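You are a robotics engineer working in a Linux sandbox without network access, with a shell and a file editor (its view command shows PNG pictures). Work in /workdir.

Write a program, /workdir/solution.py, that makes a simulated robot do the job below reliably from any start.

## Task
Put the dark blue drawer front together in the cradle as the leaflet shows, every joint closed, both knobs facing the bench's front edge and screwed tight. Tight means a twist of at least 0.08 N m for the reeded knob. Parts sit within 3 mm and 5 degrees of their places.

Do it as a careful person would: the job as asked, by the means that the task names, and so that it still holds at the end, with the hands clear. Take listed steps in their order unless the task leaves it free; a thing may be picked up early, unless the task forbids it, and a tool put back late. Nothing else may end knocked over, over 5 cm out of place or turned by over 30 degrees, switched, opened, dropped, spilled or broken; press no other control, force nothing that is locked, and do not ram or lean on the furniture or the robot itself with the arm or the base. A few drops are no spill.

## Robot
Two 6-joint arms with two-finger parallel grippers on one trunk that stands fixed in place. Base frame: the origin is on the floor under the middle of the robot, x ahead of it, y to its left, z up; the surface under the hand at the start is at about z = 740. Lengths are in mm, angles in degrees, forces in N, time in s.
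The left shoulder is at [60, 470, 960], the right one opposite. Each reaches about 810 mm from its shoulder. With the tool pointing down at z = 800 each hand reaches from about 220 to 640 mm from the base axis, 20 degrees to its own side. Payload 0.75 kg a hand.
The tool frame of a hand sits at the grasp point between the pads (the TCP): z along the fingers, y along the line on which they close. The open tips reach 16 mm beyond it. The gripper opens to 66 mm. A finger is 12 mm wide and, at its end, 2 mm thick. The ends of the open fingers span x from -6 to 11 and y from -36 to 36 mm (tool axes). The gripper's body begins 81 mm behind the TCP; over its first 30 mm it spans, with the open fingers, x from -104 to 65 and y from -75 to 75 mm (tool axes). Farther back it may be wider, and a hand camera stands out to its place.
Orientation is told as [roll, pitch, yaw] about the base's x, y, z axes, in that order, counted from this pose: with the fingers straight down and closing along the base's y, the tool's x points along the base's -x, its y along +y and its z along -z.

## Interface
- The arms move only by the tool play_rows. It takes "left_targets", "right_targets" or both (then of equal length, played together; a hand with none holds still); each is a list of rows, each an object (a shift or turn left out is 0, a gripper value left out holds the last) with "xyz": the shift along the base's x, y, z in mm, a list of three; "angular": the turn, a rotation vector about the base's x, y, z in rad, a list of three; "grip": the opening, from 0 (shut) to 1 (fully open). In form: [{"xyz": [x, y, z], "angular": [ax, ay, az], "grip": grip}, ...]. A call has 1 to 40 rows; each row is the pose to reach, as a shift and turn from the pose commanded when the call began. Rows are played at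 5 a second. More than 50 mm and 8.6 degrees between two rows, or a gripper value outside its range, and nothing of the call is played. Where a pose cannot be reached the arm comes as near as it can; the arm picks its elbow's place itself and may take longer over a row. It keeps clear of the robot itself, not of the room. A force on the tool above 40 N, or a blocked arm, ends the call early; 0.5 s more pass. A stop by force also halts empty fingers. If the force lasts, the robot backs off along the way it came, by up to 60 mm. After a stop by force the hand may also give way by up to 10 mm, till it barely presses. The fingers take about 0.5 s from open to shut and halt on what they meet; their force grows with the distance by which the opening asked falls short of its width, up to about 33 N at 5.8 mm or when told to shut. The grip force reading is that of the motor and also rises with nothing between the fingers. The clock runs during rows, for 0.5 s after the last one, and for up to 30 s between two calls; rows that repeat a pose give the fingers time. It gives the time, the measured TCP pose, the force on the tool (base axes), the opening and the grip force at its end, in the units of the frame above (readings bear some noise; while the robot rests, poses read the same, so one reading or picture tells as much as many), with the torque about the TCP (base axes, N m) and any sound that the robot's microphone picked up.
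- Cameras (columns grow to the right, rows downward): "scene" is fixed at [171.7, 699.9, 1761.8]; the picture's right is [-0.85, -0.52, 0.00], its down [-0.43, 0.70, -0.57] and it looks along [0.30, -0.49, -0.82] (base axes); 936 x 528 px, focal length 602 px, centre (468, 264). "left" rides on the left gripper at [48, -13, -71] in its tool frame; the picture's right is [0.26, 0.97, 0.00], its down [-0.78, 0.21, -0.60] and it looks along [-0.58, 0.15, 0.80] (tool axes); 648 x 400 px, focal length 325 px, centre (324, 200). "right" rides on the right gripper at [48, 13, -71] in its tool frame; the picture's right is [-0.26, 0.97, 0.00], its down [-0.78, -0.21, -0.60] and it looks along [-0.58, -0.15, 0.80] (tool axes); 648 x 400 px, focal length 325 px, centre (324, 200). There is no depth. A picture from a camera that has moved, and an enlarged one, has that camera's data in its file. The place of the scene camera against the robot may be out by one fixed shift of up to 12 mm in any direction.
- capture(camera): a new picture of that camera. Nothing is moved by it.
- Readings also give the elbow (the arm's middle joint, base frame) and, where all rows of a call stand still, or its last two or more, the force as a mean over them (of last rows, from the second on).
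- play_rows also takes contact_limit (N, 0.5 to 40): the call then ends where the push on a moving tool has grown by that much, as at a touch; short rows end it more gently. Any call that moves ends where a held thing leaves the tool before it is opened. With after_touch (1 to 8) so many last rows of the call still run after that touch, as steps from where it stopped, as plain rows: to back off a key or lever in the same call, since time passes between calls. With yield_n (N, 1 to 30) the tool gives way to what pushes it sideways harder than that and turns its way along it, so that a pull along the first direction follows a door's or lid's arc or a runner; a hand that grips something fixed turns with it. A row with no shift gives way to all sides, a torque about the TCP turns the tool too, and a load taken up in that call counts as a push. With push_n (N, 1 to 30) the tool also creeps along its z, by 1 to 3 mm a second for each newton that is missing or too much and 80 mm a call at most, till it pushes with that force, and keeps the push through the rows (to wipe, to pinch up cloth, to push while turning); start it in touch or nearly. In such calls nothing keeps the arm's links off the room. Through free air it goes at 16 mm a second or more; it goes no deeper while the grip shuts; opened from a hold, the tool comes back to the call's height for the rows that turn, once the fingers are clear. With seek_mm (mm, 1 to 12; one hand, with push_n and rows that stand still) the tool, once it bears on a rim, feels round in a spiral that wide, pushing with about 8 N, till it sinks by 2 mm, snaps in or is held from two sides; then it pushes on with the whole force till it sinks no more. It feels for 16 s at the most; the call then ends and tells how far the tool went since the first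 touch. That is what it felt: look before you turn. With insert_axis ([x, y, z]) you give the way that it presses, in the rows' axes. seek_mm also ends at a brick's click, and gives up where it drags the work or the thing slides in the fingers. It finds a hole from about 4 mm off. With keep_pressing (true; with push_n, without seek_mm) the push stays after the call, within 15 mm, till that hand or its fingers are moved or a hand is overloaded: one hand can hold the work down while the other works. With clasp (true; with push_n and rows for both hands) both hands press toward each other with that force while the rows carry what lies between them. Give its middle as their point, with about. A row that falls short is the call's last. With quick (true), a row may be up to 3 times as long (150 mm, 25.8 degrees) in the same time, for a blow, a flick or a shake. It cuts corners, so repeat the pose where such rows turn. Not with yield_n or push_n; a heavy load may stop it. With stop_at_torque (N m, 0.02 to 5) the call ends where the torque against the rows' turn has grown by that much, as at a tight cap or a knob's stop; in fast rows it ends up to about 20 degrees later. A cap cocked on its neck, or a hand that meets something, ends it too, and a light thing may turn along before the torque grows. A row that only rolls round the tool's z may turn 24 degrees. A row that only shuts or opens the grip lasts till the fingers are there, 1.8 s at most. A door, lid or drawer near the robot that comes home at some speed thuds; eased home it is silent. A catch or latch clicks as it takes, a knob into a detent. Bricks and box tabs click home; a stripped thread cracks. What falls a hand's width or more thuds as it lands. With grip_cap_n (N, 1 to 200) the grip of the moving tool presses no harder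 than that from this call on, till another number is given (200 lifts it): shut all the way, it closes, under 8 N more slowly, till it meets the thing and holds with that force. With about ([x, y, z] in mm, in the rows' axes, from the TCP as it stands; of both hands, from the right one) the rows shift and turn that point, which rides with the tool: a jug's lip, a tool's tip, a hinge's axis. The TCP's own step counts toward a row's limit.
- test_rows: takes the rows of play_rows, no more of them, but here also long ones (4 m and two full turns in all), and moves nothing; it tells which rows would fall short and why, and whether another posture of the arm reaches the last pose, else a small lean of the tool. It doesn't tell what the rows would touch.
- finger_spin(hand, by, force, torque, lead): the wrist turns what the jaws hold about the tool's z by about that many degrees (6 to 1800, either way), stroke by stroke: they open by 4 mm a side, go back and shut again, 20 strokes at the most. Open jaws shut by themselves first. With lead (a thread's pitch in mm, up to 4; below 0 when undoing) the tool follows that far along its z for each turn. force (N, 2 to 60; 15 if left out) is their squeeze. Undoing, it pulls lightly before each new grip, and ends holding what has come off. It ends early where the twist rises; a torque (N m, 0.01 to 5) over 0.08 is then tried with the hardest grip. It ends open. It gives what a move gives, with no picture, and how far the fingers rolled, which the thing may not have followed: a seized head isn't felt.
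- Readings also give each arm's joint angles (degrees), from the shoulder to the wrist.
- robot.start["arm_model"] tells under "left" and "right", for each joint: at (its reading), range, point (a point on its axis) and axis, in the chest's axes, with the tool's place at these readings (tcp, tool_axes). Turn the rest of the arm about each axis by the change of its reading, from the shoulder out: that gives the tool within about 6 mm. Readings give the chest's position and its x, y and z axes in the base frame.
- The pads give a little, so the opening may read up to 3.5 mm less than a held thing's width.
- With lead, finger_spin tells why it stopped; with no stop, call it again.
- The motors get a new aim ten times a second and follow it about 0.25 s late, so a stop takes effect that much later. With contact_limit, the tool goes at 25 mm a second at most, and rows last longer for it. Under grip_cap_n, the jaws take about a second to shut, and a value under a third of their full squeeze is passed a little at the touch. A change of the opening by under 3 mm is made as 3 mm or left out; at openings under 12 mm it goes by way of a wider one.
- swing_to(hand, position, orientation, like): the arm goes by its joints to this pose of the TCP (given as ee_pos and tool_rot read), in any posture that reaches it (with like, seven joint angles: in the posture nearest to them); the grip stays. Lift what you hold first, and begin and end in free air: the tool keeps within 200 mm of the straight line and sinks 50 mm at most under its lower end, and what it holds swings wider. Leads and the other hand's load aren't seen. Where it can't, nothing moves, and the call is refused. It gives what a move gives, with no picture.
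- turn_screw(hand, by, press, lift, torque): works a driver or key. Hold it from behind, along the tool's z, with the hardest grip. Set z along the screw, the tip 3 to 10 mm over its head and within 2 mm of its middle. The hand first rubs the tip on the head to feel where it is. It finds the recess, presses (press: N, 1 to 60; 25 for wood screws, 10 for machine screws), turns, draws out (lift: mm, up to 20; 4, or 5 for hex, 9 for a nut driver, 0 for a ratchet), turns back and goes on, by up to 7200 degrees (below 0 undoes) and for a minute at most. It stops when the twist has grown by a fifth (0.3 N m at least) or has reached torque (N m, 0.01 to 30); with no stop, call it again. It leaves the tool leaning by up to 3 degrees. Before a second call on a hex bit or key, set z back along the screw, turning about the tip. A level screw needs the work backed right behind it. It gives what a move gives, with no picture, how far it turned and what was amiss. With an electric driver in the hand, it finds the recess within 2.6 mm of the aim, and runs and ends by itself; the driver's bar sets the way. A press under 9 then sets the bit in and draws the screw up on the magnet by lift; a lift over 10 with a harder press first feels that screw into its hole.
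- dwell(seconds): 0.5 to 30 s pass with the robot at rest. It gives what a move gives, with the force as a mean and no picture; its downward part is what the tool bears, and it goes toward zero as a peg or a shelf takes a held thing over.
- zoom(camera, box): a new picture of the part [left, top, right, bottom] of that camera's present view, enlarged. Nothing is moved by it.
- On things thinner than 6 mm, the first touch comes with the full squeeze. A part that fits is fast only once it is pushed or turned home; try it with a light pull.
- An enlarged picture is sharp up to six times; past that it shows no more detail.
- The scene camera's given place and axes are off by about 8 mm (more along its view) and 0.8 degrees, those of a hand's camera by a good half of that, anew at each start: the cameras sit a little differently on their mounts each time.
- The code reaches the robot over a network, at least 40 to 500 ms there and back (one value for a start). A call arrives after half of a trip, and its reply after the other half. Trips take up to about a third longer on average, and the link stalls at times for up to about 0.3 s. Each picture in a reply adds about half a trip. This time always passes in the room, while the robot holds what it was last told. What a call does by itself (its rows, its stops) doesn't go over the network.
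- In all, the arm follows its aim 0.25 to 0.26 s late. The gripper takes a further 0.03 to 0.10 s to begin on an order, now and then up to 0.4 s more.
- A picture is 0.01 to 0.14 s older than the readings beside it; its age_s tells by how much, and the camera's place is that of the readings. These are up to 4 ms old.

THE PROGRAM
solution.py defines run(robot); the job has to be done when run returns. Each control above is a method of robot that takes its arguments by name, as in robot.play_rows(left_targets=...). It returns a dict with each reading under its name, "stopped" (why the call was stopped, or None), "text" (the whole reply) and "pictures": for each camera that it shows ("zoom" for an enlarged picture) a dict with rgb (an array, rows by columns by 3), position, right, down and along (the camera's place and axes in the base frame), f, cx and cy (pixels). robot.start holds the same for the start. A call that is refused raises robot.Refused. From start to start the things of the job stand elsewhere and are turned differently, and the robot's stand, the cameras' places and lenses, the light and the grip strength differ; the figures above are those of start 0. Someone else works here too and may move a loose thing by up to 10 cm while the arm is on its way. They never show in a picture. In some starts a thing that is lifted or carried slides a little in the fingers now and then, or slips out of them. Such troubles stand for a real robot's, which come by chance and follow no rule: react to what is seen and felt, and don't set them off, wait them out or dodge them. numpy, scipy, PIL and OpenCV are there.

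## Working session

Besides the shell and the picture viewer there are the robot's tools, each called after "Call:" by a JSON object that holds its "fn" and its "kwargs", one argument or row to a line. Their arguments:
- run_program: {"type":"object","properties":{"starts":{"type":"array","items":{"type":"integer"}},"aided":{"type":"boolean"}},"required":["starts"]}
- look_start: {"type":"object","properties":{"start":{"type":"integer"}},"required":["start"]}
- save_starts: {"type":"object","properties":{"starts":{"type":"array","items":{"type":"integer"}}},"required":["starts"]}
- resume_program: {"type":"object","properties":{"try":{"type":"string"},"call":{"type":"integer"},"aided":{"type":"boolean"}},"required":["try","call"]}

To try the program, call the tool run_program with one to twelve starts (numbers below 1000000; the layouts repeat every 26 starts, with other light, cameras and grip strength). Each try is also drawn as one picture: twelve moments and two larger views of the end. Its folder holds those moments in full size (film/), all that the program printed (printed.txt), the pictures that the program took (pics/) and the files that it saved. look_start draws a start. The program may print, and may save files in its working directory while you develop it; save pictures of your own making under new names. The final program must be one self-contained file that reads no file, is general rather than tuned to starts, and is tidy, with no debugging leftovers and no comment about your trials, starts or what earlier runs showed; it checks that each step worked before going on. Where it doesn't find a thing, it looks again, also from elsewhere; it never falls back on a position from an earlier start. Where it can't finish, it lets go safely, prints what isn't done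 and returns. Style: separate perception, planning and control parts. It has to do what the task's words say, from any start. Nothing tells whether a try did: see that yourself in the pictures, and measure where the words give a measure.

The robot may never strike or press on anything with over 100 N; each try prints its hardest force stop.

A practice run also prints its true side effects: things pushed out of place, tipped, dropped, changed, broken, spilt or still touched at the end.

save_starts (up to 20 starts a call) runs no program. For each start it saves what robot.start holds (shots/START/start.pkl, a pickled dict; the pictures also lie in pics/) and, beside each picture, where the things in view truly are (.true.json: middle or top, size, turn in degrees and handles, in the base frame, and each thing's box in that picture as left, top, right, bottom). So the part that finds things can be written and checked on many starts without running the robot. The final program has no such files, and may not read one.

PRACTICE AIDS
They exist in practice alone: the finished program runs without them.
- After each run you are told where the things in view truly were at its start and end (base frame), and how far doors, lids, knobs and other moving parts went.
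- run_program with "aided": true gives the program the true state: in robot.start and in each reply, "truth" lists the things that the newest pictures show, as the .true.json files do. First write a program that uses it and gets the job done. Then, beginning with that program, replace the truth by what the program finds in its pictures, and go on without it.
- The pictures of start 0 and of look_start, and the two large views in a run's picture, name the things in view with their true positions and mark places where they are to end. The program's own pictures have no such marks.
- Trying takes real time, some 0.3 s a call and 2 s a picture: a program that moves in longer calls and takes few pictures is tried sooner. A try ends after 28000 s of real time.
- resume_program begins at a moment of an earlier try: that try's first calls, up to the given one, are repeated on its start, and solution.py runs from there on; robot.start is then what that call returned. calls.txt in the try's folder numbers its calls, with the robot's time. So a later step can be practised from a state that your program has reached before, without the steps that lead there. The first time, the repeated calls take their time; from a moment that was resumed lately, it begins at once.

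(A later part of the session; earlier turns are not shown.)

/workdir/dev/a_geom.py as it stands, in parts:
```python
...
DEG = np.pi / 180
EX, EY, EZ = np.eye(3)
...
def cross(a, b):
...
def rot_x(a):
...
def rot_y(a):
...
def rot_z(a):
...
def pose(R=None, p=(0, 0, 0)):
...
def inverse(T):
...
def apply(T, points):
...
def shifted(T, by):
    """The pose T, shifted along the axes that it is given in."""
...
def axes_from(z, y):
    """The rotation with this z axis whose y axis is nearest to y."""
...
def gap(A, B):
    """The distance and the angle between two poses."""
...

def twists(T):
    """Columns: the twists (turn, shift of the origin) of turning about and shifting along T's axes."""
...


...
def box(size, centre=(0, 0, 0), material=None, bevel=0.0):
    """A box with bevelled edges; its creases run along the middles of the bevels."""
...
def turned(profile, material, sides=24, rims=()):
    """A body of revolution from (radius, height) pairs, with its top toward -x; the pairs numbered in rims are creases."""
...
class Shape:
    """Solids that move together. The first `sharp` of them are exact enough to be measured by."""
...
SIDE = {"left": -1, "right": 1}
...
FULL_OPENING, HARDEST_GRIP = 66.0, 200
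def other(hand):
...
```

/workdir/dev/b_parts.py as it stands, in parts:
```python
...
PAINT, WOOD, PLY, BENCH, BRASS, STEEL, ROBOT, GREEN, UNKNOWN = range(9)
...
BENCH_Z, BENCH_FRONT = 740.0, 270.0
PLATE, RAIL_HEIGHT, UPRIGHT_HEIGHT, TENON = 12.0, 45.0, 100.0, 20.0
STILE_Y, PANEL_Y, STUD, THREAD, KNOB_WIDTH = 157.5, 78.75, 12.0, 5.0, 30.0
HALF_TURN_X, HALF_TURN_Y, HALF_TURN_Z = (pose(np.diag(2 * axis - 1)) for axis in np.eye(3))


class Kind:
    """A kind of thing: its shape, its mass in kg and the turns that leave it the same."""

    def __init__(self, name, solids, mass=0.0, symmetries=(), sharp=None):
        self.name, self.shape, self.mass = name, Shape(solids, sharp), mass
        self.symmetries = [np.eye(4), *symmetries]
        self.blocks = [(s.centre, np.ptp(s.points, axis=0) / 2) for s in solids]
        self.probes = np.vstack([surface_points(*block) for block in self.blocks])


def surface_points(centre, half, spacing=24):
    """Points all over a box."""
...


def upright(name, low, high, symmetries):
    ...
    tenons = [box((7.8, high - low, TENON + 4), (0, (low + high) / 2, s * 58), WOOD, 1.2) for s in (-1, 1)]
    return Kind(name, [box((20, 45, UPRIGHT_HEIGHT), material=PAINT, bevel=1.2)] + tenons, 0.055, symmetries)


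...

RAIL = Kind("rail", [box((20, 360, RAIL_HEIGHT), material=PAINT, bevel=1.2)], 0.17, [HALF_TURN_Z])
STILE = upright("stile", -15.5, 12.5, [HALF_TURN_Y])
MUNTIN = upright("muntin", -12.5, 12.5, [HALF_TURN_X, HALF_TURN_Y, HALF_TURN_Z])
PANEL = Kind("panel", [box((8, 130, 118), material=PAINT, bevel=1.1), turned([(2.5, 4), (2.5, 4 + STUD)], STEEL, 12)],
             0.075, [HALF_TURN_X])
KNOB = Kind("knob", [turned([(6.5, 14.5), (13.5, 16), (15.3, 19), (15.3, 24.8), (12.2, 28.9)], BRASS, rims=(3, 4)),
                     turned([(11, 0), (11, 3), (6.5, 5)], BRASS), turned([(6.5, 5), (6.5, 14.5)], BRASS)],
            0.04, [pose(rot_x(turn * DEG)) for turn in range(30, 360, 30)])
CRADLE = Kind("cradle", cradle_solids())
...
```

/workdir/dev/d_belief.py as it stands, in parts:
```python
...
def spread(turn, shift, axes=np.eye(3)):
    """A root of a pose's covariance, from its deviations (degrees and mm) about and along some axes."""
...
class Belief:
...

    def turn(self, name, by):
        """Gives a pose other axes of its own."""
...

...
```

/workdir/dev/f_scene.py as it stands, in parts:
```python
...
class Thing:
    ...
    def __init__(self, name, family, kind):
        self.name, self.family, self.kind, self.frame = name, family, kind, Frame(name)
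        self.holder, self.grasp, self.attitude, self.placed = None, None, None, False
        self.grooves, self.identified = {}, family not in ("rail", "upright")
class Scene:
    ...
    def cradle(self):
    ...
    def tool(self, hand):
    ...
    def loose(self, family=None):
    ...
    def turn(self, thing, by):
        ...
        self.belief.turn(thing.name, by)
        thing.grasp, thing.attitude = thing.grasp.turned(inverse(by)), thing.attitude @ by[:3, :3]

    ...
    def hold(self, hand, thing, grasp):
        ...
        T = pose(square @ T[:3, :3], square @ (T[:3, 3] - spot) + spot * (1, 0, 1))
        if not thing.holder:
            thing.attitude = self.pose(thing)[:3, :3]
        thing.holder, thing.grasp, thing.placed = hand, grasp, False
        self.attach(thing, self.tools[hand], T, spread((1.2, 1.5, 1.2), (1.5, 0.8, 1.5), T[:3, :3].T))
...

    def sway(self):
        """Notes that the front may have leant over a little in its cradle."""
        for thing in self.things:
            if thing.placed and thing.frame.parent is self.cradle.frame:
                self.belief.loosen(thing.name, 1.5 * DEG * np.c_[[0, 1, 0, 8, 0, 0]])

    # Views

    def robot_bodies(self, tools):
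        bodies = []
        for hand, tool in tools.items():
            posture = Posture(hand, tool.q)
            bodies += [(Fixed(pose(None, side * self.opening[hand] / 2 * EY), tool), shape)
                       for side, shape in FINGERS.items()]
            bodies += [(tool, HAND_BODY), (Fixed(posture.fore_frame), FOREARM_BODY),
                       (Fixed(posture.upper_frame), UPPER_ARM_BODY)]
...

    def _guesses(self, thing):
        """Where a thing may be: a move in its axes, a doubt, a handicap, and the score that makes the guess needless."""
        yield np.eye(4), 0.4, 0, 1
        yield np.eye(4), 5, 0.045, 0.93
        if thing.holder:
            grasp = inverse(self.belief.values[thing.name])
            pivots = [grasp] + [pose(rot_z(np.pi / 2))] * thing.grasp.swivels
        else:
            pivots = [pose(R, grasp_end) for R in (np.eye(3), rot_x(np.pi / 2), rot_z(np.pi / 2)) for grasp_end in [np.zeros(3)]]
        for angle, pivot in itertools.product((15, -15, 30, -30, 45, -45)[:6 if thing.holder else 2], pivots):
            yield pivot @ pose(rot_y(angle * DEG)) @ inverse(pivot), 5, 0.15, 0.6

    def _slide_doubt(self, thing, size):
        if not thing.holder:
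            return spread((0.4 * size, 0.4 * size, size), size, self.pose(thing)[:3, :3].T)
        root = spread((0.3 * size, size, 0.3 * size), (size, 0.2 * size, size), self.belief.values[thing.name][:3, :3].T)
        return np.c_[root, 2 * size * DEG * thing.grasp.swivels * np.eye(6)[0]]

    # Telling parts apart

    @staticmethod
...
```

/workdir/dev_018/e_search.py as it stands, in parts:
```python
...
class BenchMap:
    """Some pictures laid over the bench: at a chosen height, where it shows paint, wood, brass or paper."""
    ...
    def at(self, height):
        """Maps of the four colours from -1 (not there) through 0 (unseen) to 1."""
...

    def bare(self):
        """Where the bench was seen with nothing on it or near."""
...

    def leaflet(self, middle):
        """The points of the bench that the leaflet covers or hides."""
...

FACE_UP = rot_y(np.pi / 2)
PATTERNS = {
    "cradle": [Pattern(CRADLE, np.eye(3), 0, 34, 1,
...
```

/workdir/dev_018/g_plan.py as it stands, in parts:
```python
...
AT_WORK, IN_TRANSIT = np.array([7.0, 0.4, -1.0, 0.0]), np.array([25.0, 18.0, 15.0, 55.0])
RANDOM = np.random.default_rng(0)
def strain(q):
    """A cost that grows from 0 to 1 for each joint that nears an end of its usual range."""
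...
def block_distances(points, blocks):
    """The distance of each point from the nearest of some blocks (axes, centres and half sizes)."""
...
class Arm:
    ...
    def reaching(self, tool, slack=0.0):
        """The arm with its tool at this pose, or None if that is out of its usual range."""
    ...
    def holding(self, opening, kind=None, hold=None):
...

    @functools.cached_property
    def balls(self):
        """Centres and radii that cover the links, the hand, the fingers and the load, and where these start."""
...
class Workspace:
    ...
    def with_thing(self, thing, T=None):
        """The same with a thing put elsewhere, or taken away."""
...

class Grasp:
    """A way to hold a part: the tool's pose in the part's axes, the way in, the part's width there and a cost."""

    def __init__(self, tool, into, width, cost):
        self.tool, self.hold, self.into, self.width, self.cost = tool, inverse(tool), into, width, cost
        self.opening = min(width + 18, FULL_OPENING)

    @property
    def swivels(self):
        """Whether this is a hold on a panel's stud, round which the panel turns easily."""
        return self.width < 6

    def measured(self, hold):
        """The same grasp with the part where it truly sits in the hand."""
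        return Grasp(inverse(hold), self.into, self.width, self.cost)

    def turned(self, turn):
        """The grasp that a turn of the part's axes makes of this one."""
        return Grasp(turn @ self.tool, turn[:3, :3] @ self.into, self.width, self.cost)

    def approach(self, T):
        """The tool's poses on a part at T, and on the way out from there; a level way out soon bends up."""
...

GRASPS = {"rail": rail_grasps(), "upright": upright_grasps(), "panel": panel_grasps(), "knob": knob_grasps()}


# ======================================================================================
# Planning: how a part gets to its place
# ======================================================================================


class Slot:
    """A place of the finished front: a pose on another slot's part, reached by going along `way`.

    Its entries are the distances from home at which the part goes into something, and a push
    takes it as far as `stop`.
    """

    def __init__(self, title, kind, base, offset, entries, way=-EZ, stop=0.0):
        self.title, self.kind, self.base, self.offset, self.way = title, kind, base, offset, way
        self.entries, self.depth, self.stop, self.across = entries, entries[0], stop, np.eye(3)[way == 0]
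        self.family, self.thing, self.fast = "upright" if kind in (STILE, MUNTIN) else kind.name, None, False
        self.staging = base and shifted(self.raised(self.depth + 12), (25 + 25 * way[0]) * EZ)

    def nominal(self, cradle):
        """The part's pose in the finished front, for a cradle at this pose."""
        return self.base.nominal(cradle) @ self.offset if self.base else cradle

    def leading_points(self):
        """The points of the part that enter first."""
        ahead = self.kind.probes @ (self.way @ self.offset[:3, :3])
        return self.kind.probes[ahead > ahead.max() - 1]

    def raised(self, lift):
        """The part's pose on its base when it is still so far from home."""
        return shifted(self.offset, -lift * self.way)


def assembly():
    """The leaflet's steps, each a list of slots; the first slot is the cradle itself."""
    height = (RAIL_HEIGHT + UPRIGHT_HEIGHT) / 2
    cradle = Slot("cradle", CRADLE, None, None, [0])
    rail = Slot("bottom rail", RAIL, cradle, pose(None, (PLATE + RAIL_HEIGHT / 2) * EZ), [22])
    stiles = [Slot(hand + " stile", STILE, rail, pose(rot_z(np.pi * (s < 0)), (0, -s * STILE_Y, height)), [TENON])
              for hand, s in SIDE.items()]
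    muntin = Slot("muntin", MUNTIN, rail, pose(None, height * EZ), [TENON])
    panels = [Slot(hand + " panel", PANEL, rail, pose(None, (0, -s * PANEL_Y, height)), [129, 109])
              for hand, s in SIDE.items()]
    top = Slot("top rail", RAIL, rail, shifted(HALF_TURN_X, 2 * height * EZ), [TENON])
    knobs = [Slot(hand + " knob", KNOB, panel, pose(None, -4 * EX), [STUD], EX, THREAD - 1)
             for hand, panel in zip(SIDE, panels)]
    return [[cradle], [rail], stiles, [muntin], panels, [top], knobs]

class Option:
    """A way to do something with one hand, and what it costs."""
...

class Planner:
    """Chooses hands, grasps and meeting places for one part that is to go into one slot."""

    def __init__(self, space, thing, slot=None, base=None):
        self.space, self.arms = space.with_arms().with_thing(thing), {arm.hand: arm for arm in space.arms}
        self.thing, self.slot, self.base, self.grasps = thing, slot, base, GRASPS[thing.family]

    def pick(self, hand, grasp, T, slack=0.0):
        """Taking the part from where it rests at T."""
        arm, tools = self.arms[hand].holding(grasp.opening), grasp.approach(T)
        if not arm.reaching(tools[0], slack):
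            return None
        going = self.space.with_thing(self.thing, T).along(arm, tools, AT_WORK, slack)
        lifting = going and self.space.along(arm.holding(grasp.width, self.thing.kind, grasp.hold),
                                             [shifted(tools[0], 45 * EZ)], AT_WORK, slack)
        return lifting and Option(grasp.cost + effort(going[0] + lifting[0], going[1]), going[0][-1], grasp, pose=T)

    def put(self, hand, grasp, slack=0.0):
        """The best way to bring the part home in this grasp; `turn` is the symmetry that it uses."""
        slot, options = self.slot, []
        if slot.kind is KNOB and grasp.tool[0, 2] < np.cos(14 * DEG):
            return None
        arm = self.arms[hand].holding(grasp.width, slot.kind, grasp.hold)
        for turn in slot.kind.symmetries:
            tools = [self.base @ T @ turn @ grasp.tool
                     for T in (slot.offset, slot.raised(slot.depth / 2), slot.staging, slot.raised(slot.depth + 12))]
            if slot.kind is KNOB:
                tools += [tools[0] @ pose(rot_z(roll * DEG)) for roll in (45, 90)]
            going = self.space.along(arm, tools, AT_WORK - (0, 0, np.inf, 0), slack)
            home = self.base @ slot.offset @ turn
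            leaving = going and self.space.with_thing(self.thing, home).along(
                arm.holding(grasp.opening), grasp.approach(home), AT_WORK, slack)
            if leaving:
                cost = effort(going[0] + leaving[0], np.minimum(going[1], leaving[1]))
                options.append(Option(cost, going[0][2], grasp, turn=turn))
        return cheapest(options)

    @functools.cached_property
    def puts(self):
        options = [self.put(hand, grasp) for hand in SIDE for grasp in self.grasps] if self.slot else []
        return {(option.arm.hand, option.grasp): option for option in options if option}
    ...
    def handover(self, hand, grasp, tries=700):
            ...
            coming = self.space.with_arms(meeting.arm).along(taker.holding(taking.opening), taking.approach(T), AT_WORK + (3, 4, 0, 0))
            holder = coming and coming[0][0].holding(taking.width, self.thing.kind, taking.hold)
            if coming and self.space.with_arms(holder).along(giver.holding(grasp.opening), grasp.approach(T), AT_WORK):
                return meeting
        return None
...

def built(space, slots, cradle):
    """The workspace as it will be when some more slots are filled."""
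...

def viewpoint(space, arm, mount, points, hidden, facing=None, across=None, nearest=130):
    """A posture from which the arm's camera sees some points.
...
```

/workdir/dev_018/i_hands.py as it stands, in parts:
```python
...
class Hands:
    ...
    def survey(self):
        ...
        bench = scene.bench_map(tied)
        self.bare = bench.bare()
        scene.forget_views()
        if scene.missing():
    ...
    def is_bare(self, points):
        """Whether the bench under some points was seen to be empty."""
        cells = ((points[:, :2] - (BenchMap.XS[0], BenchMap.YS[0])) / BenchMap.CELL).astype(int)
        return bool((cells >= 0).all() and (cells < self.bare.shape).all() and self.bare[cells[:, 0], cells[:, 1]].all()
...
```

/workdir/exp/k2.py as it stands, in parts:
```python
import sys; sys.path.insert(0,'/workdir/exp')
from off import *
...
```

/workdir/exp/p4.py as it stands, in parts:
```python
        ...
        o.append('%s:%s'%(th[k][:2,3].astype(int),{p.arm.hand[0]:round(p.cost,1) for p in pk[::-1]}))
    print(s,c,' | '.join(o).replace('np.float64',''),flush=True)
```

View /tmp/a.png

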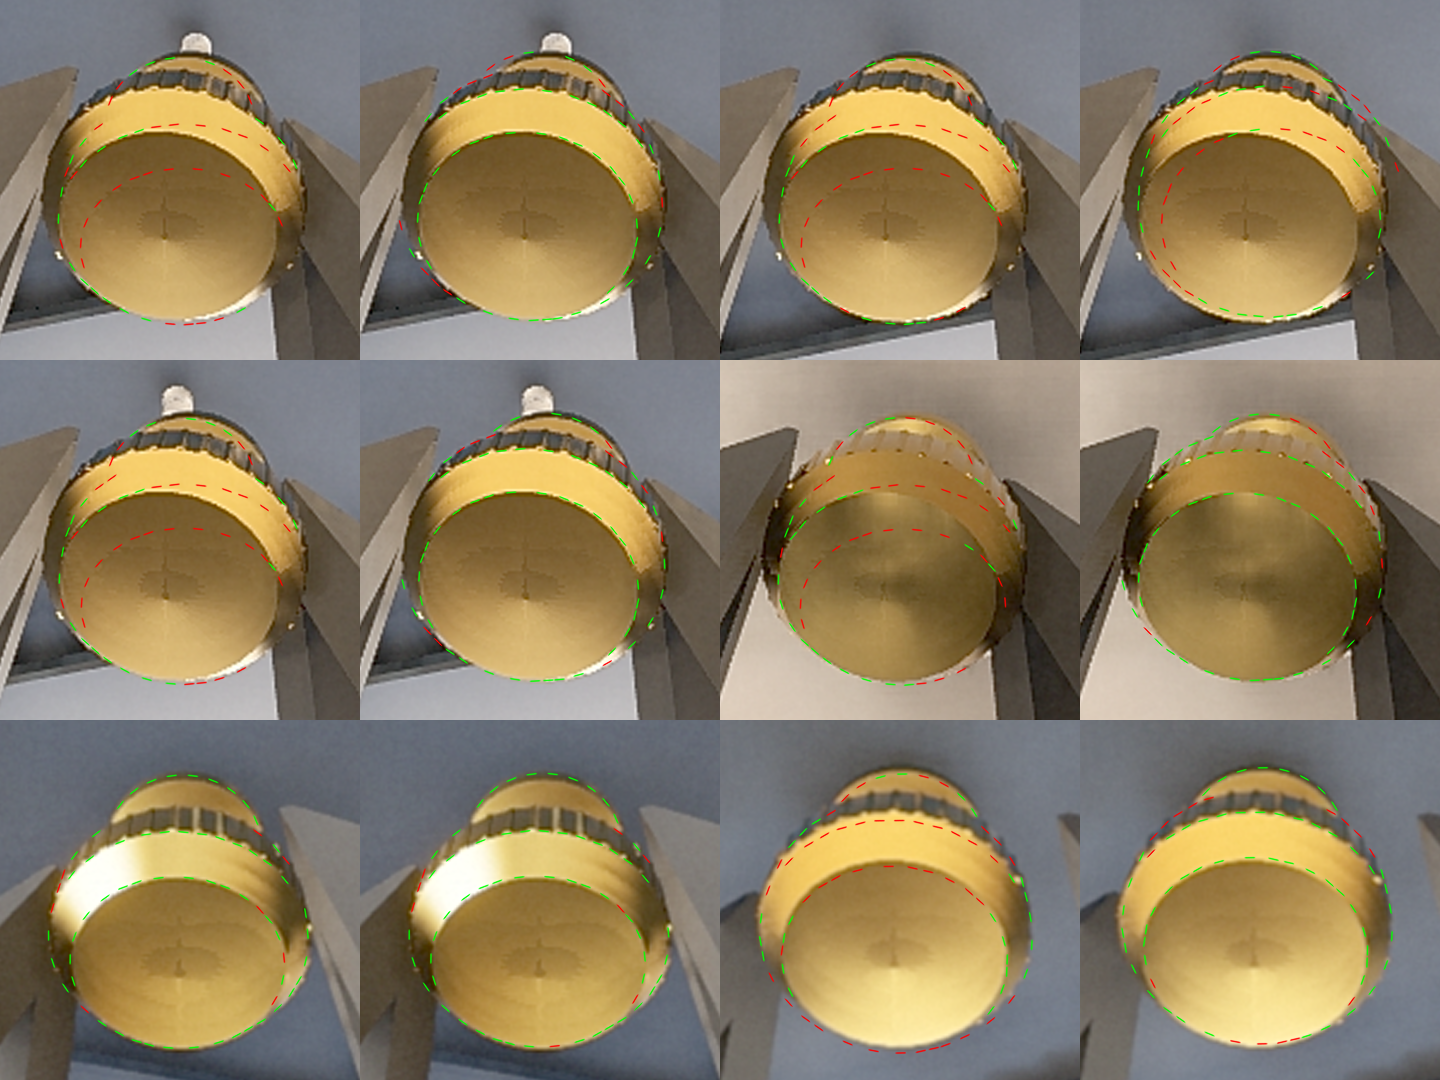

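```bash
cd /workdir; for r in 017_start7 018_start10; do echo == $r; grep "twist\|knob at\|TIGHT\|SETBACK\|INSERT.*knob\|INSPECT\|TRUE\|PRESS" runs/$r/log.txt | sed -E 's/ +/ /g; s/np.float64//g' | cut -c1-150; done
```

```text
== 017_start7
[316 580] INSERT left knob left cost 0.6 q [ 61. 42. 106. -116. 78. 122.]
[339 614] twist [(39.0, 168), (0, 18)] 8 0.07 29.2 [481.2, 132.8, 837.8]
[340 620] twist [(39.0, 168), (0, 18)] 8 0.03 29.2 [480.7, 132.8, 838.1]
[341 625] twist [(39.0, 168), (0, 18)] 8 0.04 29.2 [481.0, 133.3, 837.6]
[342 630] twist [(39.0, 168), (0, 18)] 8 0.05 29.2 [481.0, 133.0, 837.9]
[343 636] twist [(39.0, 168), (0, 18)] 8 0.04 29.2 [480.6, 133.7, 837.5]
[349 645] twist [(39.0, 163), (0, 19)] 8 0.02 29.5 [486.7, 132.8, 839.0]
[350 651] twist [(39.0, 163), (0, 19)] 8 0.04 29.2 [486.6, 131.9, 838.4]
[351 657] twist [(39.0, 163), (0, 19)] 8 0.04 28.4 [487.8, 133.2, 841.3]
[352 662] twist [(39.0, 163), (0, 19)] 8 0.06 29.2 [486.7, 132.4, 838.3]
[353 667] twist [(39.0, 163), (0, 19)] 8 0.01 29.5 [487.0, 132.5, 838.4]
[358 674] twist [(39.0, 163)] 200 0.02 39.2 [487.0, 129.4, 838.5]
[359 675] twist [(0, 161)] 200 0.07 28.4 [487.2, 129.1, 838.7]
[360 676] twist [(0, 160)] 200 0.04 28.4 [487.2, 129.2, 838.8]
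[361 678] twist [(0, 158)] 200 0.05 28.4 [487.2, 128.9, 838.9]
[362 679] twist [(0, 156)] 200 0.00 28.4 [487.2, 129.2, 839.0]
[363 680] twist [(0, 153)] 200 0.11 28.4 [487.2, 128.9, 839.4]
[364 682] twist [(0, 151)] 200 0.08 28.4 [487.5, 129.4, 839.5]
[365 683] twist [(0, 148)] 200 0.10 28.4 [487.6, 129.2, 839.8]
[366 684] twist [(0, 146)] 200 0.03 28.4 [487.6, 129.2, 839.9]
[366 684] TIGHT False
[367 688] twist [(39.0, 163), (0, 19)] 8 0.00 29.2 [487.9, 128.2, 841.5]
[368 693] twist [(39.0, 163), (0, 19)] 8 0.06 29.2 [488.4, 128.3, 842.6]
[369 699] twist [(39.0, 163), (0, 19)] 8 0.03 29.2 [487.8, 127.7, 843.0]
[370 704] twist [(39.0, 163), (0, 19)] 8 0.04 29.2 [488.3, 127.5, 843.8]
[371 710] twist [(39.0, 163), (0, 19)] 8 0.19 29.5 [488.0, 127.4, 844.2]
[377 717] twist [(39.0, 165)] 200 0.05 39.2 [488.7, 130.6, 840.3]
[378 719] twist [(0, 164)] 200 0.30 28.4 [488.7, 130.6, 840.7]
[378 719] TIGHT True
[389 742] INSERT right knob right cost 0.8 q [ 65. 48. 89. -112. 72. 21.]
[413 791] twist [(39.0, 4), (0, 166)] 8 0.04 29.2 [482.3, -48.7, 840.1]
[414 797] twist [(39.0, 4), (0, 166)] 8 0.03 29.2 [483.1, -48.8, 839.8]
[415 802] twist [(39.0, 4), (0, 166)] 8 0.05 29.2 [483.2, -49.2, 840.6]
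[416 808] twist [(39.0, 4), (0, 166)] 8 0.05 29.2 [482.1, -49.1, 839.6]
[417 814] twist [(39.0, 4), (0, 166)] 8 0.05 29.2 [483.3, -49.6, 840.7]
[424 825] twist [(39.0, 9), (0, 165)] 8 0.04 29.2 [483.4, -49.4, 839.8]
[425 830] twist [(39.0, 9), (0, 165)] 8 0.01 29.2 [480.9, -47.1, 838.1]
[426 836] twist [(39.0, 9), (0, 165)] 8 0.04 29.2 [480.7, -47.4, 837.6]
[427 841] twist [(39.0, 9), (0, 165)] 8 0.05 28.8 [482.8, -48.9, 838.9]
[428 847] twist [(39.0, 9), (0, 165)] 8 0.06 29.2 [482.5, -49.1, 837.3]
[434 858] twist [(39.0, 21), (0, 165)] 8 0.01 29.2 [481.1, -49.7, 837.4]
[435 864] twist [(39.0, 21), (0, 165)] 8 0.01 29.2 [480.8, -49.8, 837.0]
[436 869] twist [(39.0, 21), (0, 165)] 8 0.02 29.2 [480.8, -49.8, 837.3]
[437 875] twist [(39.0, 21), (0, 165)] 8 0.03 29.2 [480.8, -49.7, 836.5]
[438 881] twist [(39.0, 21), (0, 165)] 8 0.10 29.5 [481.1, -50.0, 836.3]
[444 888] twist [(39.0, 19)] 200 -0.01 39.6 [482.4, -49.8, 840.5]
[445 890] twist [(0, 20)] 200 0.06 28.8 [482.4, -49.9, 840.9]
[446 891] twist [(0, 22)] 200 0.36 28.8 [482.5, -50.0, 840.6]
[446 891] TIGHT True
[452 904] INSPECT ['bottom rail', 'left stile', 'right stile', 'muntin', 'left panel', 'right panel', 'top rail', 'left knob', 'right knob'] [-1.2 -0.
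[452 904] TRUE [('kn', 496, -40, 844), ('kn', 496, 117, 844), ('mu', 514, 39, 848), ('pa', 508, -40, 846), ('pa', 508, 117, 846), ('ra', 506, 39, 920)
[452 904] PRESS top rail
[473 936] INSPECT ['left stile', 'right stile', 'muntin', 'left panel', 'right panel', 'top rail', 'left knob', 'right knob'] [ 0. -0.2 0.4] [-1.7 -1.
[473 936] TRUE [('kn', 502, -38, 845), ('kn', 502, 119, 845), ('mu', 520, 40, 847), ('pa', 514, -38, 846), ('pa', 514, 119, 846), ('ra', 518, 40, 920)
[473 936] PRESS top rail
[494 964] INSPECT [] [ 0.5 -0.7 0.3] [-0.5 -0.8 0.8] [ 1.8 -0.5 0.4] [ 0.4 -0.2 1.3] [-1.3 0. -0.6] [-0.6 -0. -1.1] [-0.4 -1. 0.3] [-0.9 1.1 -0.6] [-0
[494 964] TRUE [('kn', 503, -38, 846), ('kn', 503, 119, 846), ('mu', 522, 40, 847), ('pa', 516, -38, 846), ('pa', 516, 119, 846), ('ra', 521, 39, 920)
== 018_start10
[351 488] INSERT right knob right cost 1.0 q [ 68. 43. 102. -109. 79. 27.]
[375 522] knob at [-4.4 -1.5 -0.8] want -2.7 true panels [466.0]
[378 529] twist [(39.0, 14), (0, 164)] 8 0.05 29.1 [451.0, -107.5, 852.3]
[379 534] twist [(39.0, 14), (0, 164)] 8 0.03 29.4 [450.6, -107.2, 853.7]
[380 539] twist [(39.0, 14), (0, 164)] 8 0.02 29.2 [450.7, -107.2, 854.8]
[381 544] twist [(39.0, 14), (0, 164)] 8 0.04 28.1 [450.5, -105.9, 856.2]
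[382 549] twist [(39.0, 14), (0, 164)] 8 0.01 28.4 [450.6, -106.6, 856.4]
[387 553] knob at [-3.4 -1.2 -0.9] want -1.2 true panels [465.0]
[390 560] twist [(39.0, 12), (0, 168)] 8 0.03 27.0 [454.3, -105.2, 852.6]
[391 564] twist [(39.0, 12), (0, 168)] 8 0.06 27.2 [454.1, -105.0, 852.2]
[392 570] twist [(39.0, 12), (0, 168)] 8 0.00 27.7 [454.1, -105.2, 852.2]
[393 575] twist [(39.0, 12), (0, 168)] 8 0.00 27.5 [453.8, -104.8, 851.5]
[394 581] twist [(39.0, 12), (0, 168)] 8 0.01 27.2 [454.0, -105.0, 851.4]
[400 585] knob at [-1.4 -0.4 -0.9] want 0.6 true panels [465.0]
[403 593] twist [(39.0, 10), (0, 166)] 8 -0.00 29.4 [454.2, -106.3, 854.0]
[404 598] twist [(39.0, 10), (0, 166)] 8 0.06 28.9 [454.1, -105.9, 854.6]
[405 603] twist [(39.0, 10), (0, 166)] 8 0.02 28.4 [454.1, -105.4, 856.0]
[406 610] twist [(39.0, 10), (0, 166)] 8 -0.00 0.0 [453.5, -104.1, 857.3]
[413 615] knob at [ 0.1 -0.7 -1.1] want 0.0 true panels [465.0, 466.0]
[414 617] twist [(39.0, 10)] 200 -0.01 38.9 [453.1, -107.6, 851.3]
[415 618] twist [(0, 12)] 200 0.17 28.7 [452.7, -106.5, 852.8]
[416 620] twist [(0, 13)] 200 0.19 28.7 [452.8, -106.4, 853.1]
[417 620] twist [(0, 14)] 200 0.17 28.7 [452.8, -106.2, 853.5]
[418 622] twist [(0, 15)] 200 0.22 28.7 [452.8, -106.2, 853.7]
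[419 623] twist [(0, 17)] 200 0.22 28.7 [452.9, -106.1, 853.9]
[420 624] twist [(0, 18)] 200 0.22 28.7 [452.9, -106.3, 853.8]
[421 625] twist [(0, 19)] 200 0.16 28.7 [452.9, -106.1, 854.0]
[422 626] twist [(0, 21)] 200 0.22 28.7 [452.8, -106.2, 853.9]
[422 626] TIGHT False
[423 630] twist [(39.0, 10), (0, 166)] 8 -0.02 7.8 [454.1, -106.0, 853.0]
[428 633] knob at [-0.5 -1.6 -0.9] want 0.0 true panels [465.0]
[429 635] twist [(39.0, 16)] 200 0.01 38.6 [452.3, -107.6, 851.8]
[430 637] twist [(0, 17)] 200 0.20 28.7 [452.4, -107.3, 852.3]
[431 638] twist [(0, 19)] 200 0.47 28.7 [452.5, -107.0, 852.7]
[431 638] TIGHT True
[442 654] INSERT left knob left cost 1.3 q [ 70. 44. 100. -107. 80. 116.]
[446 672] SETBACK Lost("the knob isn't where it should be") ['deliver', 'insert', 'find', 'expect']
[447 674] INSERT left knob left cost 1.3 q [ 70. 44. 100. -107. 80. 116.]
[466 694] knob at [-12.5 -1.4 -2. ] want -3.0 true panels [458.0]
[469 701] twist [(39.0, 164), (0, 26)] 8 0.00 26.0 [424.9, 50.9, 837.2]
[470 706] twist [(39.0, 164), (0, 26)] 8 0.05 26.2 [426.0, 51.9, 837.8]
[471 712] twist [(39.0, 164), (0, 26)] 8 0.00 25.7 [425.4, 50.8, 837.6]
[472 717] twist [(39.0, 164), (0, 26)] 8 -0.00 26.0 [425.6, 50.4, 837.3]
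[473 723] twist [(39.0, 164), (0, 26)] 8 0.04 26.2 [425.1, 51.1, 837.4]
[478 726] knob at [-10.8 -2.5 -2.2] want -1.7 true panels [458.0]
[481 734] twist [(39.0, 164), (0, 26)] 8 0.02 25.8 [426.5, 50.4, 837.2]
[482 739] twist [(39.0, 164), (0, 26)] 8 0.03 25.8 [426.4, 50.4, 837.1]
[483 744] twist [(39.0, 164), (0, 26)] 8 0.02 26.2 [427.0, 50.4, 837.4]
[484 750] twist [(39.0, 164), (0, 26)] 8 0.03 26.2 [427.0, 50.6, 837.4]
[485 755] twist [(39.0, 164), (0, 26)] 8 0.02 26.2 [428.0, 50.5, 837.6]
[491 759] knob at [-9.1 -2.6 -2. ] want -0.1 true panels [458.0]
[494 767] twist [(39.0, 164), (0, 26)] 8 0.05 28.4 [426.9, 50.5, 838.7]
[495 772] twist [(39.0, 164), (0, 26)] 8 0.05 28.7 [426.9, 50.3, 838.2]
[496 777] twist [(39.0, 164), (0, 26)] 8 0.04 28.7 [427.3, 50.3, 838.2]
[497 782] twist [(39.0, 164), (0, 26)] 8 0.05 29.1 [427.1, 50.4, 838.1]
[498 788] twist [(39.0, 164), (0, 26)] 8 0.06 29.2 [425.7, 49.3, 837.4]
[503 793] SETBACK Lost("the knob isn't where it should be") ['deliver', 'insert', 'tighten', 'centre_on', 'find', 'expect']
[518 818] RETIGHTEN left knob
[518 818] SETBACK Setback('the left knob is out of reach') ['retighten', 'reach']
[533 840] RETIGHTEN left knob
[533 840] SETBACK Setback('the left knob is out of reach') ['retighten', 'reach']
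[548 862] RETIGHTEN left knob
[548 862] SETBACK Setback('the left knob is out of reach') ['retighten', 'reach']
[563 884] RETIGHTEN left knob
[563 884] SETBACK Setback('the left knob is out of reach') ['retighten', 'reach']
```

```bash
cd /workdir; cat > /tmp/e1.py <<'EOF'
import sys; sys.path.insert(0,'/workdir/exp')
from ed import *
# ---- kinds: ways to rest
between('b_parts.py','class Kind','def surface_points','''class Kind:
    """A kind of thing: its shape, its mass in kg, the turns that leave it the same and the attitudes it can rest in."""

    def __init__(self, name, solids, mass=0.0, symmetries=(), rests=(FACE_UP,)):
        self.name, self.shape, self.mass, self.rests = name, Shape(solids), mass, rests
        self.symmetries = [np.eye(4), *symmetries]
        self.blocks = [(s.centre, np.ptp(s.points, axis=0) / 2) for s in solids]
        self.probes = np.vstack([surface_points(*block) for block in self.blocks])


''')
sub('b_parts.py','''for axis in np.eye(3))


class Kind''','''for axis in np.eye(3))
FACE_UP, FACE_DOWN = rot_y(np.pi / 2), rot_y(-np.pi / 2)


class Kind''')
sub('b_parts.py','''    return Kind(name, [box((20, 45, UPRIGHT_HEIGHT), material=PAINT, bevel=1.2)] + tenons, 0.055, symmetries)''',
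'''    body = box((20, 45, UPRIGHT_HEIGHT), material=PAINT, bevel=1.2)
    return Kind(name, [body] + tenons, 0.055, symmetries, (FACE_UP, FACE_DOWN))''')
sub('b_parts.py','''0.17, [HALF_TURN_Z])''','''0.17, [HALF_TURN_Z],
            (FACE_UP, FACE_DOWN, np.eye(3), rot_x(np.pi)))''')
sub('e_search.py','FACE_UP = rot_y(np.pi / 2)\n','')
between('e_search.py','    def bare','    def leaflet','''    def bare(self, footprints):
        """Where the bench was seen with nothing on it or near, or nothing but things with these outlines."""
        colour, known = self.at(BENCH_Z + 10)[..., :3].max(-1), np.zeros((len(self.XS), len(self.YS)), np.uint8)
        for points in footprints:
            cv2.fillConvexPoly(known, cv2.convexHull(self.cells(points)[:, ::-1].astype(np.int32)), 1)
        near = cv2.dilate(known, np.ones((15, 15), np.uint8)) > 0
        return cv2.erode(((colour < -0.3) | (near & (colour < 0.3)) | (known > 0)).astype(np.uint8), np.ones((5, 5), np.uint8))

    @classmethod
    def cells(cls, points):
        return ((points[:, :2] - (cls.XS[0], cls.YS[0])) / cls.CELL).astype(int)

''')
sub('i_hands.py','''        self.bare = bench.bare()
''','''        self.bare = bench.bare(apply(scene.pose(t), t.kind.probes) for t in scene.loose() if t.kind is not PANEL)
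''')
sub('i_hands.py','''((points[:, :2] - (BenchMap.XS[0], BenchMap.YS[0])) / BenchMap.CELL).astype(int)''','BenchMap.cells(points)')
# ---- scene
sub('f_scene.py','''self.holder, self.grasp, self.attitude, self.placed = None, None, None, False''','''self.holder, self.grasp, self.placed = None, None, False''')
sub('f_scene.py','''        thing.grasp, thing.attitude = thing.grasp.turned(inverse(by)), thing.attitude @ by[:3, :3]''','''        thing.grasp = thing.grasp.turned(inverse(by))''')
sub('f_scene.py','''        if not thing.holder:
            thing.attitude = self.pose(thing)[:3, :3]
''','')
between('f_scene.py','    def sway','    # Views','''    def sway(self):
        """Notes that the front may have leant over a little in its cradle, and its parts in their joints."""
        def lean(things, degrees, height):
            twist = degrees * DEG * np.r_[EY, cross(height * EZ, EY)]
            self.belief.loosen_together({t.name: np.linalg.solve(twists(values[t.name]), twist) for t in things})

        values = self.belief.values
        for rail in [t for t in self.things if t.placed and t.frame.parent is self.cradle.frame]:
            parts = [t for t in self.things if t.frame.parent is rail.frame]
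            lean([rail], 1.2, PLATE + 10)
            lean(parts, 0.6, RAIL_HEIGHT / 2 - 5)
            for part in parts:
                lean([part], 0.4 if part.family == "upright" else 0.15, RAIL_HEIGHT / 2 - 5)

''')
between('f_scene.py','    def _guesses','    # Telling parts apart','''    def _guesses(self, thing):
        """Where a thing may be: a move in its axes, a doubt, a handicap, and the score that makes the guess needless."""
        yield np.eye(4), 0.4, 0, 1
        yield np.eye(4), 5, 0.045, 0.93
        pivots = [pose(R) for R in (rot_z(np.pi / 2), np.eye(3), rot_x(np.pi / 2))]
        if thing.holder:
            pivots = [inverse(self.belief.values[thing.name])] + pivots[:thing.grasp.swivels]
        for angle, pivot in itertools.product((15, -15, 30, -30, 45, -45)[:6 if thing.holder else 2], pivots):
            yield pivot @ pose(rot_y(angle * DEG)) @ inverse(pivot), 5, 0.15, 0.6

    def _slide_doubt(self, thing, size):
        if not thing.holder:
            return spread((0.4 * size, 0.4 * size, size), size, self.pose(thing)[:3, :3].T)
        rock = size if thing.kind is KNOB else 0.3 * size
        root = spread((rock, size, rock), (size, 0.2 * size, size), self.belief.values[thing.name][:3, :3].T)
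        return np.c_[root, 2 * size * DEG * thing.grasp.swivels * np.eye(6)[0]]

''')
sub('d_belief.py','''    def turn(self, name, by):''','''    def loosen_together(self, changes):
        """Adds one doubt that changes several named values at once."""
        column = np.zeros(len(self.cov))
        for name, change in changes.items():
            column[self.slots[name]] = change
        self.cov = self.cov + np.outer(column, column)

    def turn(self, name, by):''')
sub('a_geom.py','''def twists(T):''','''def best_fit(points, targets, weights):
    """The rigid move that brings some points nearest to their targets."""
    a, b = (np.average(p, 0, weights) for p in (points, targets))
    U, _, V = np.linalg.svd(((targets - b).T * weights) @ (points - a))
    R = U @ np.diag([1, 1, np.linalg.det(U @ V)]) @ V
    return pose(R, b - R @ a)


def twists(T):''')
EOF
python3 /tmp/e1.py; grep -n "attitude" dev/*.py
```

```text
dev/b_parts.py:39:    """A kind of thing: its shape, its mass in kg, the turns that leave it the same and the attitudes it can rest in."""
dev/e_search.py:113:    def __init__(self, kind, attitude, lift, height, colour, patches, turns, apart, least=0.4):
dev/e_search.py:115:        self.rest, self.height, self.turns = pose(attitude, lift * EZ), BENCH_Z + height, np.array(turns) * DEG
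dev/g_plan.py:430:    def resting_place(self, hand, grasp, attitude, is_bare):
dev/g_plan.py:431:        """Where to lay the part down, about in this attitude, so that it is out of the way and easy to take."""
dev/g_plan.py:433:        up = np.eye(3)[np.abs(attitude[2]).argmax()] * np.sign(attitude[2, np.abs(attitude[2]).argmax()])
dev/g_plan.py:434:        flat = rotation(cross(attitude @ up, EZ) / np.sinc(np.arccos(min(attitude[2] @ up, 1)) / np.pi)) @ attitude
dev/k_job.py:58:        option = planner.resting_place(hand, self.grasp_of(thing), thing.attitude, self.is_bare)
```

```bash
cd /workdir; cat > /tmp/e1.py <<'EOF'
import sys; sys.path.insert(0,'/workdir/exp')
from ed import *
between('f_scene.py','        rock = size if','    # Telling parts apart','''        root = spread((0.3 * size, size, 0.3 * size), (size, 0.2 * size, size), self.belief.values[thing.name][:3, :3].T)
        rocks = thing.kind is KNOB
        return np.c_[root, spread(size * np.array([2 * thing.grasp.swivels, rocks, rocks]), 0)]

''')
between('g_plan.py','class Grasp:','    def approach','''class Grasp:
    """A way to hold a part: the tool's pose in the part's axes, the way in, the part's width there and a cost."""

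    def __init__(self, tool, into, width, cost, planned=True):
        self.tool, self.hold, self.into, self.width, self.cost = tool, inverse(tool), into, width, cost
        self.opening, self.planned = min(width + 18, FULL_OPENING), planned

    @property
    def swivels(self):
        """Whether this is a hold on a panel's stud, round which the panel turns easily."""
        return self.width < 6

    def measured(self, hold):
        """The same grasp with the part where it truly sits in the hand."""
        return Grasp(inverse(hold), self.into, self.width, self.cost, False)

    def turned(self, turn):
        """The grasp that a turn of the part's axes makes of this one."""
        return Grasp(turn @ self.tool, turn[:3, :3] @ self.into, self.width, self.cost, self.planned)

''')
sub('g_plan.py','''"knob": knob_grasps()}
''','''"knob": knob_grasps()}
STEADYING_GRASPS = [grasp for y in range(-160, 161, 40)
                    for grasp in pinches(np.array([0, y, -9]), EZ, EX, 13, 20, (0, 20, 35, 45, 55))]
SCREWING_GRASPS = [Grasp(pose(axes_from(EX, rot_x(turn * DEG) @ EY), -28.5 * EX), EX, KNOB_WIDTH, 0)
                   for turn in range(0, 360, 30)]
''')
between('g_plan.py','class Slot:','class Option','''class Slot:
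    """A place of the finished front: a pose on another slot's part, reached by going along `way`.

    On its way the part goes into something at each of its entries: a distance from home, with the direction
    in which the fit is close there. The parts in the slots `guides` lead it, and a push takes it as far as `stop`.
    """

    def __init__(self, title, kind, base, offset, entries, guides=(), way=-EZ, stop=0.0):
        self.title, self.kind, self.base, self.offset, self.way = title, kind, base, offset, way
        self.entries, self.depth, self.guides, self.stop = entries, max(entries, default=0), guides, stop
        self.thing, self.fast = None, False
        self.family = "upright" if kind in (STILE, MUNTIN) else kind.name

    def nominal(self, cradle):
        """The part's pose in the finished front, for a cradle at this pose."""
        return self.base.nominal(cradle) @ self.offset if self.base else cradle

    def leading_points(self):
        """The points of the part that enter first."""
        ahead = self.kind.probes @ (self.way @ self.offset[:3, :3])
        return self.kind.probes[ahead > ahead.max() - 1]

    def raised(self, lift):
        """The part's pose on its base when it is still so far from home."""
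        return shifted(self.offset, -lift * self.way)

    def staging(self):
        """The part's pose on its base at the end of its way through free air."""
        return shifted(self.raised(self.depth + 12), (25 + 25 * self.way[0]) * EZ)

    def socket(self, poses):
        """The pose that the base would have if the guides, whose poses are given by thing, stood on it exactly."""
        if not self.guides:
            return poses(self.base.thing)
        points = np.array([(0, y, z) for z in (-60, 60) for y in (-12, 12)])
        return best_fit(np.vstack([apply(slot.offset, points) for slot in self.guides]),
                        np.vstack([apply(poses(slot.thing), points) for slot in self.guides]),
                        np.tile([0.1, 0.1, 1, 1], len(self.guides)))

    def nudges(self, entry):
        """The shifts with which to try an entry, one after the other."""
        close = self.entries[entry]
        return [a * close + b * cross(self.way, close)
                for a, b in ((0, 0), (0, 0), (1.6, 0), (-1.6, 0), (0, 1.6), (0, -1.6), (3, 0), (-3, 0))]


def assembly():
    """The leaflet's steps, each a list of slots; the first slot is the cradle itself."""
    height, mortise = (RAIL_HEIGHT + UPRIGHT_HEIGHT) / 2, {TENON: EX, TENON - GROOVE: EY}
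    cradle = Slot("cradle", CRADLE, None, None, {})
    rail = Slot("bottom rail", RAIL, cradle, pose(None, (PLATE + RAIL_HEIGHT / 2) * EZ), {22: EX})
    stiles = [Slot(hand + " stile", STILE, rail, pose(rot_z(np.pi * (s < 0)), (0, -s * STILE_Y, height)), mortise)
              for hand, s in SIDE.items()]
    muntin = Slot("muntin", MUNTIN, rail, pose(None, height * EZ), mortise)
    panels = [Slot(hand + " panel", PANEL, rail, pose(None, (0, -s * PANEL_Y, height)), {129: EY, 109: EX}, [stile, muntin])
              for (hand, s), stile in zip(SIDE.items(), stiles)]
    top = Slot("top rail", RAIL, rail, shifted(HALF_TURN_X, 2 * height * EZ), mortise, stiles + [muntin])
    knobs = [Slot(hand + " knob", KNOB, panel, pose(None, -4 * EX), {STUD: EZ}, way=EX, stop=THREAD - 1)
             for hand, panel in zip(SIDE, panels)]
    return [[cradle], [rail], stiles, [muntin], panels, [top], knobs]


''')
sub('b_parts.py','PLATE, RAIL_HEIGHT, UPRIGHT_HEIGHT, TENON = 12.0, 45.0, 100.0, 20.0','PLATE, RAIL_HEIGHT, UPRIGHT_HEIGHT, TENON, GROOVE = 12.0, 45.0, 100.0, 20.0, 10.0')
between('g_plan.py','class Planner:','    @functools.cached_property\n    def puts','''class Planner:
    """Chooses hands, grasps and meeting places for one part that is to go into one slot."""

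    STARTING_ROLLS = np.array([30, 60, 90]) * DEG

    def __init__(self, space, thing, slot=None, avoid=()):
        self.space, self.arms = space.with_arms(*avoid).with_thing(thing), {arm.hand: arm for arm in space.arms}
        self.thing, self.slot, self.grasps = thing, slot, GRASPS[thing.family]

    def reach(self, hand, grasp, T, slack=0.0):
        """Going in to the part at T with open fingers, or out again. Fingers that have held it are clear of it."""
        arm, tools = self.arms[hand].holding(grasp.opening), grasp.approach(T)
        if not arm.reaching(tools[0], slack):
            return None
        going = (self.space.with_thing(self.thing, T) if grasp.planned else self.space).along(arm, tools, AT_WORK, slack)
        return going and Option(grasp.cost + effort(*going), going[0][-1], grasp, pose=T, at=going[0][0])

    def pick(self, hand, grasp, T, slack=0.0):
        """Taking the part from where it rests at T."""
        option = self.reach(hand, grasp, T, slack)
        lifting = option and self.space.along(option.at.holding(grasp.width, self.thing.kind, grasp.hold),
                                              [shifted(T @ grasp.tool, 45 * EZ)], AT_WORK, slack)
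        if not lifting:
            return None
        option.cost += max(strain(lifting[0][0].q) - strain(option.at.q), 0)
        return option

    def put(self, hand, grasp, slack=0.0):
        """The best way to bring the part home in this grasp; `turn` is the symmetry that it uses."""
        slot, options = self.slot, []
        if slot.kind is KNOB and grasp.tool[0, 2] < np.cos(28 * DEG):
            return None
        arm, base = self.arms[hand].holding(grasp.width, slot.kind, grasp.hold), self.space.things[slot.base.thing]
        poses = [slot.offset, slot.staging(), slot.raised(slot.depth / 2), slot.raised(slot.depth + 12)]
        poses += [slot.offset @ pose(rot_x(roll)) for roll in self.STARTING_ROLLS if slot.kind is KNOB]
        for turn in slot.kind.symmetries:
            going = self.space.along(arm, [base @ T @ turn @ grasp.tool for T in poses], AT_WORK - (0, 0, np.inf, 0), slack)
            leaving = going and self.reach(hand, grasp, base @ poses[-1 if slot.kind is KNOB else 0] @ turn, slack)
            if leaving:
                options.append(Option(max(effort(*going), leaving.cost - grasp.cost), going[0][1], grasp, turn=turn))
        return cheapest(options)

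''')
sub('g_plan.py','''            holder = coming and coming[0][0].holding(taking.width, self.thing.kind, taking.hold)
            if coming and self.space.with_arms(holder).along(giver.holding(grasp.opening), grasp.approach(T), AT_WORK):
''','''            holder = coming and coming[0][0].holding(taking.width)
            if coming and self.space.with_arms(holder).along(giver.holding(grasp.opening), grasp.approach(T), AT_WORK):
''')
between('g_plan.py','    def resting_place','def built','''    def regrasp(self, T):
        """A hold on the part, which stands in its slot at T, in which it can be brought home."""
        options = []
        for (hand, _), put in self.puts.items():
            option = self.reach(hand, put.grasp.turned(put.turn), T, 4 * DEG)
            options.append(option and Option(option.cost + put.cost, option.arm, option.grasp))
        return cheapest(options)

    def resting_place(self, hand, grasp, is_bare):
        """Where to lay the part down so that it is out of the way and easy to take; with less care if need be."""
        kind, options = self.thing.kind, []
        others = [column[len(Workspace.FIXED):] for column in self.space.blocks]
        for count in range(24000):
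            careless = count > 14000
            if careless and options or sum(option.cost < 1.6 + len(options) / 40 for option in options) >= 4:
                break
            attitude = kind.rests[count % len(kind.rests)]
            place = RANDOM.uniform((BENCH_FRONT + 25, -560, 0), (640, 560, 8 * careless))
            T = pose(rot_z(RANDOM.uniform(-np.pi, np.pi)) @ attitude,
                     place + (0, self.space.middle, BENCH_Z - (kind.probes @ attitude[2]).min()))
            points = apply(T, kind.probes)
            if not is_bare(points) or block_distances(points, others).min() < (8 if careless else 22):
                continue
            down = self.pick(hand, grasp, T, 8 * DEG * careless)
            if down:
                picks = (self.pick(*key, T) for key in self.puts or itertools.product(SIDE, self.grasps))
                onward = (self.direct if self.slot else cheapest)(filter(None, picks))
                options.append(Option(down.cost + (onward.cost if onward else 7), down.arm, grasp, pose=T))
        return cheapest(options)


def screwing(space, knob, rail):
    """How to screw a knob tight: an option for the hand that turns it, and one for the other on the top rail."""
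    planner, turners = Planner(space, knob), []
    for hand, grasp in itertools.product(SIDE, SCREWING_GRASPS):
        option = planner.reach(hand, grasp, space.things[knob], 8 * DEG)
        if option:
            start, end = planner.space.stroke(option.at)
            option.cost += 3 - abs(end - start) + 0.3 * abs(option.at.q[5] - (start + end) / 2)
            option.sweep = [option.at.at(np.r_[option.at.q[:5], roll]) for roll in np.linspace(start, end, 7)]
            turners.append(option)
    plans = []
    for turner in filter(None, (cheapest(option for option in turners if option.arm.hand == hand) for hand in SIDE)):
        planner, holders = Planner(space, rail, None, turner.sweep + [turner.arm]), []
        for grasp in STEADYING_GRASPS:
            option = planner.reach(other(turner.arm.hand), grasp, space.things[rail])
            if option:
                option.cost += abs(option.at.tool[1, 3] - turner.at.tool[1, 3] - 30) / 150
                holders.append(option)
        holder = cheapest(holders)
        plans.append((turner.cost + (holder.cost if holder else 6), turner, holder))
    return min(plans, key=lambda plan: plan[0])[1:] if plans else (None, None)


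''')
sub('g_plan.py','''def viewpoint(space''','''def obstacles(space, thing):
    """The loose parts without which a part could be taken."""
    T = space.things[thing]
    return [part for part, there in space.things.items() if part is not thing and not part.placed
            and gap(there, T)[0] < 320 and Planner(space.with_thing(part), thing).picks(T)]


def viewpoint(space''')
EOF
python3 /tmp/e1.py
```

```text
(no output)
```

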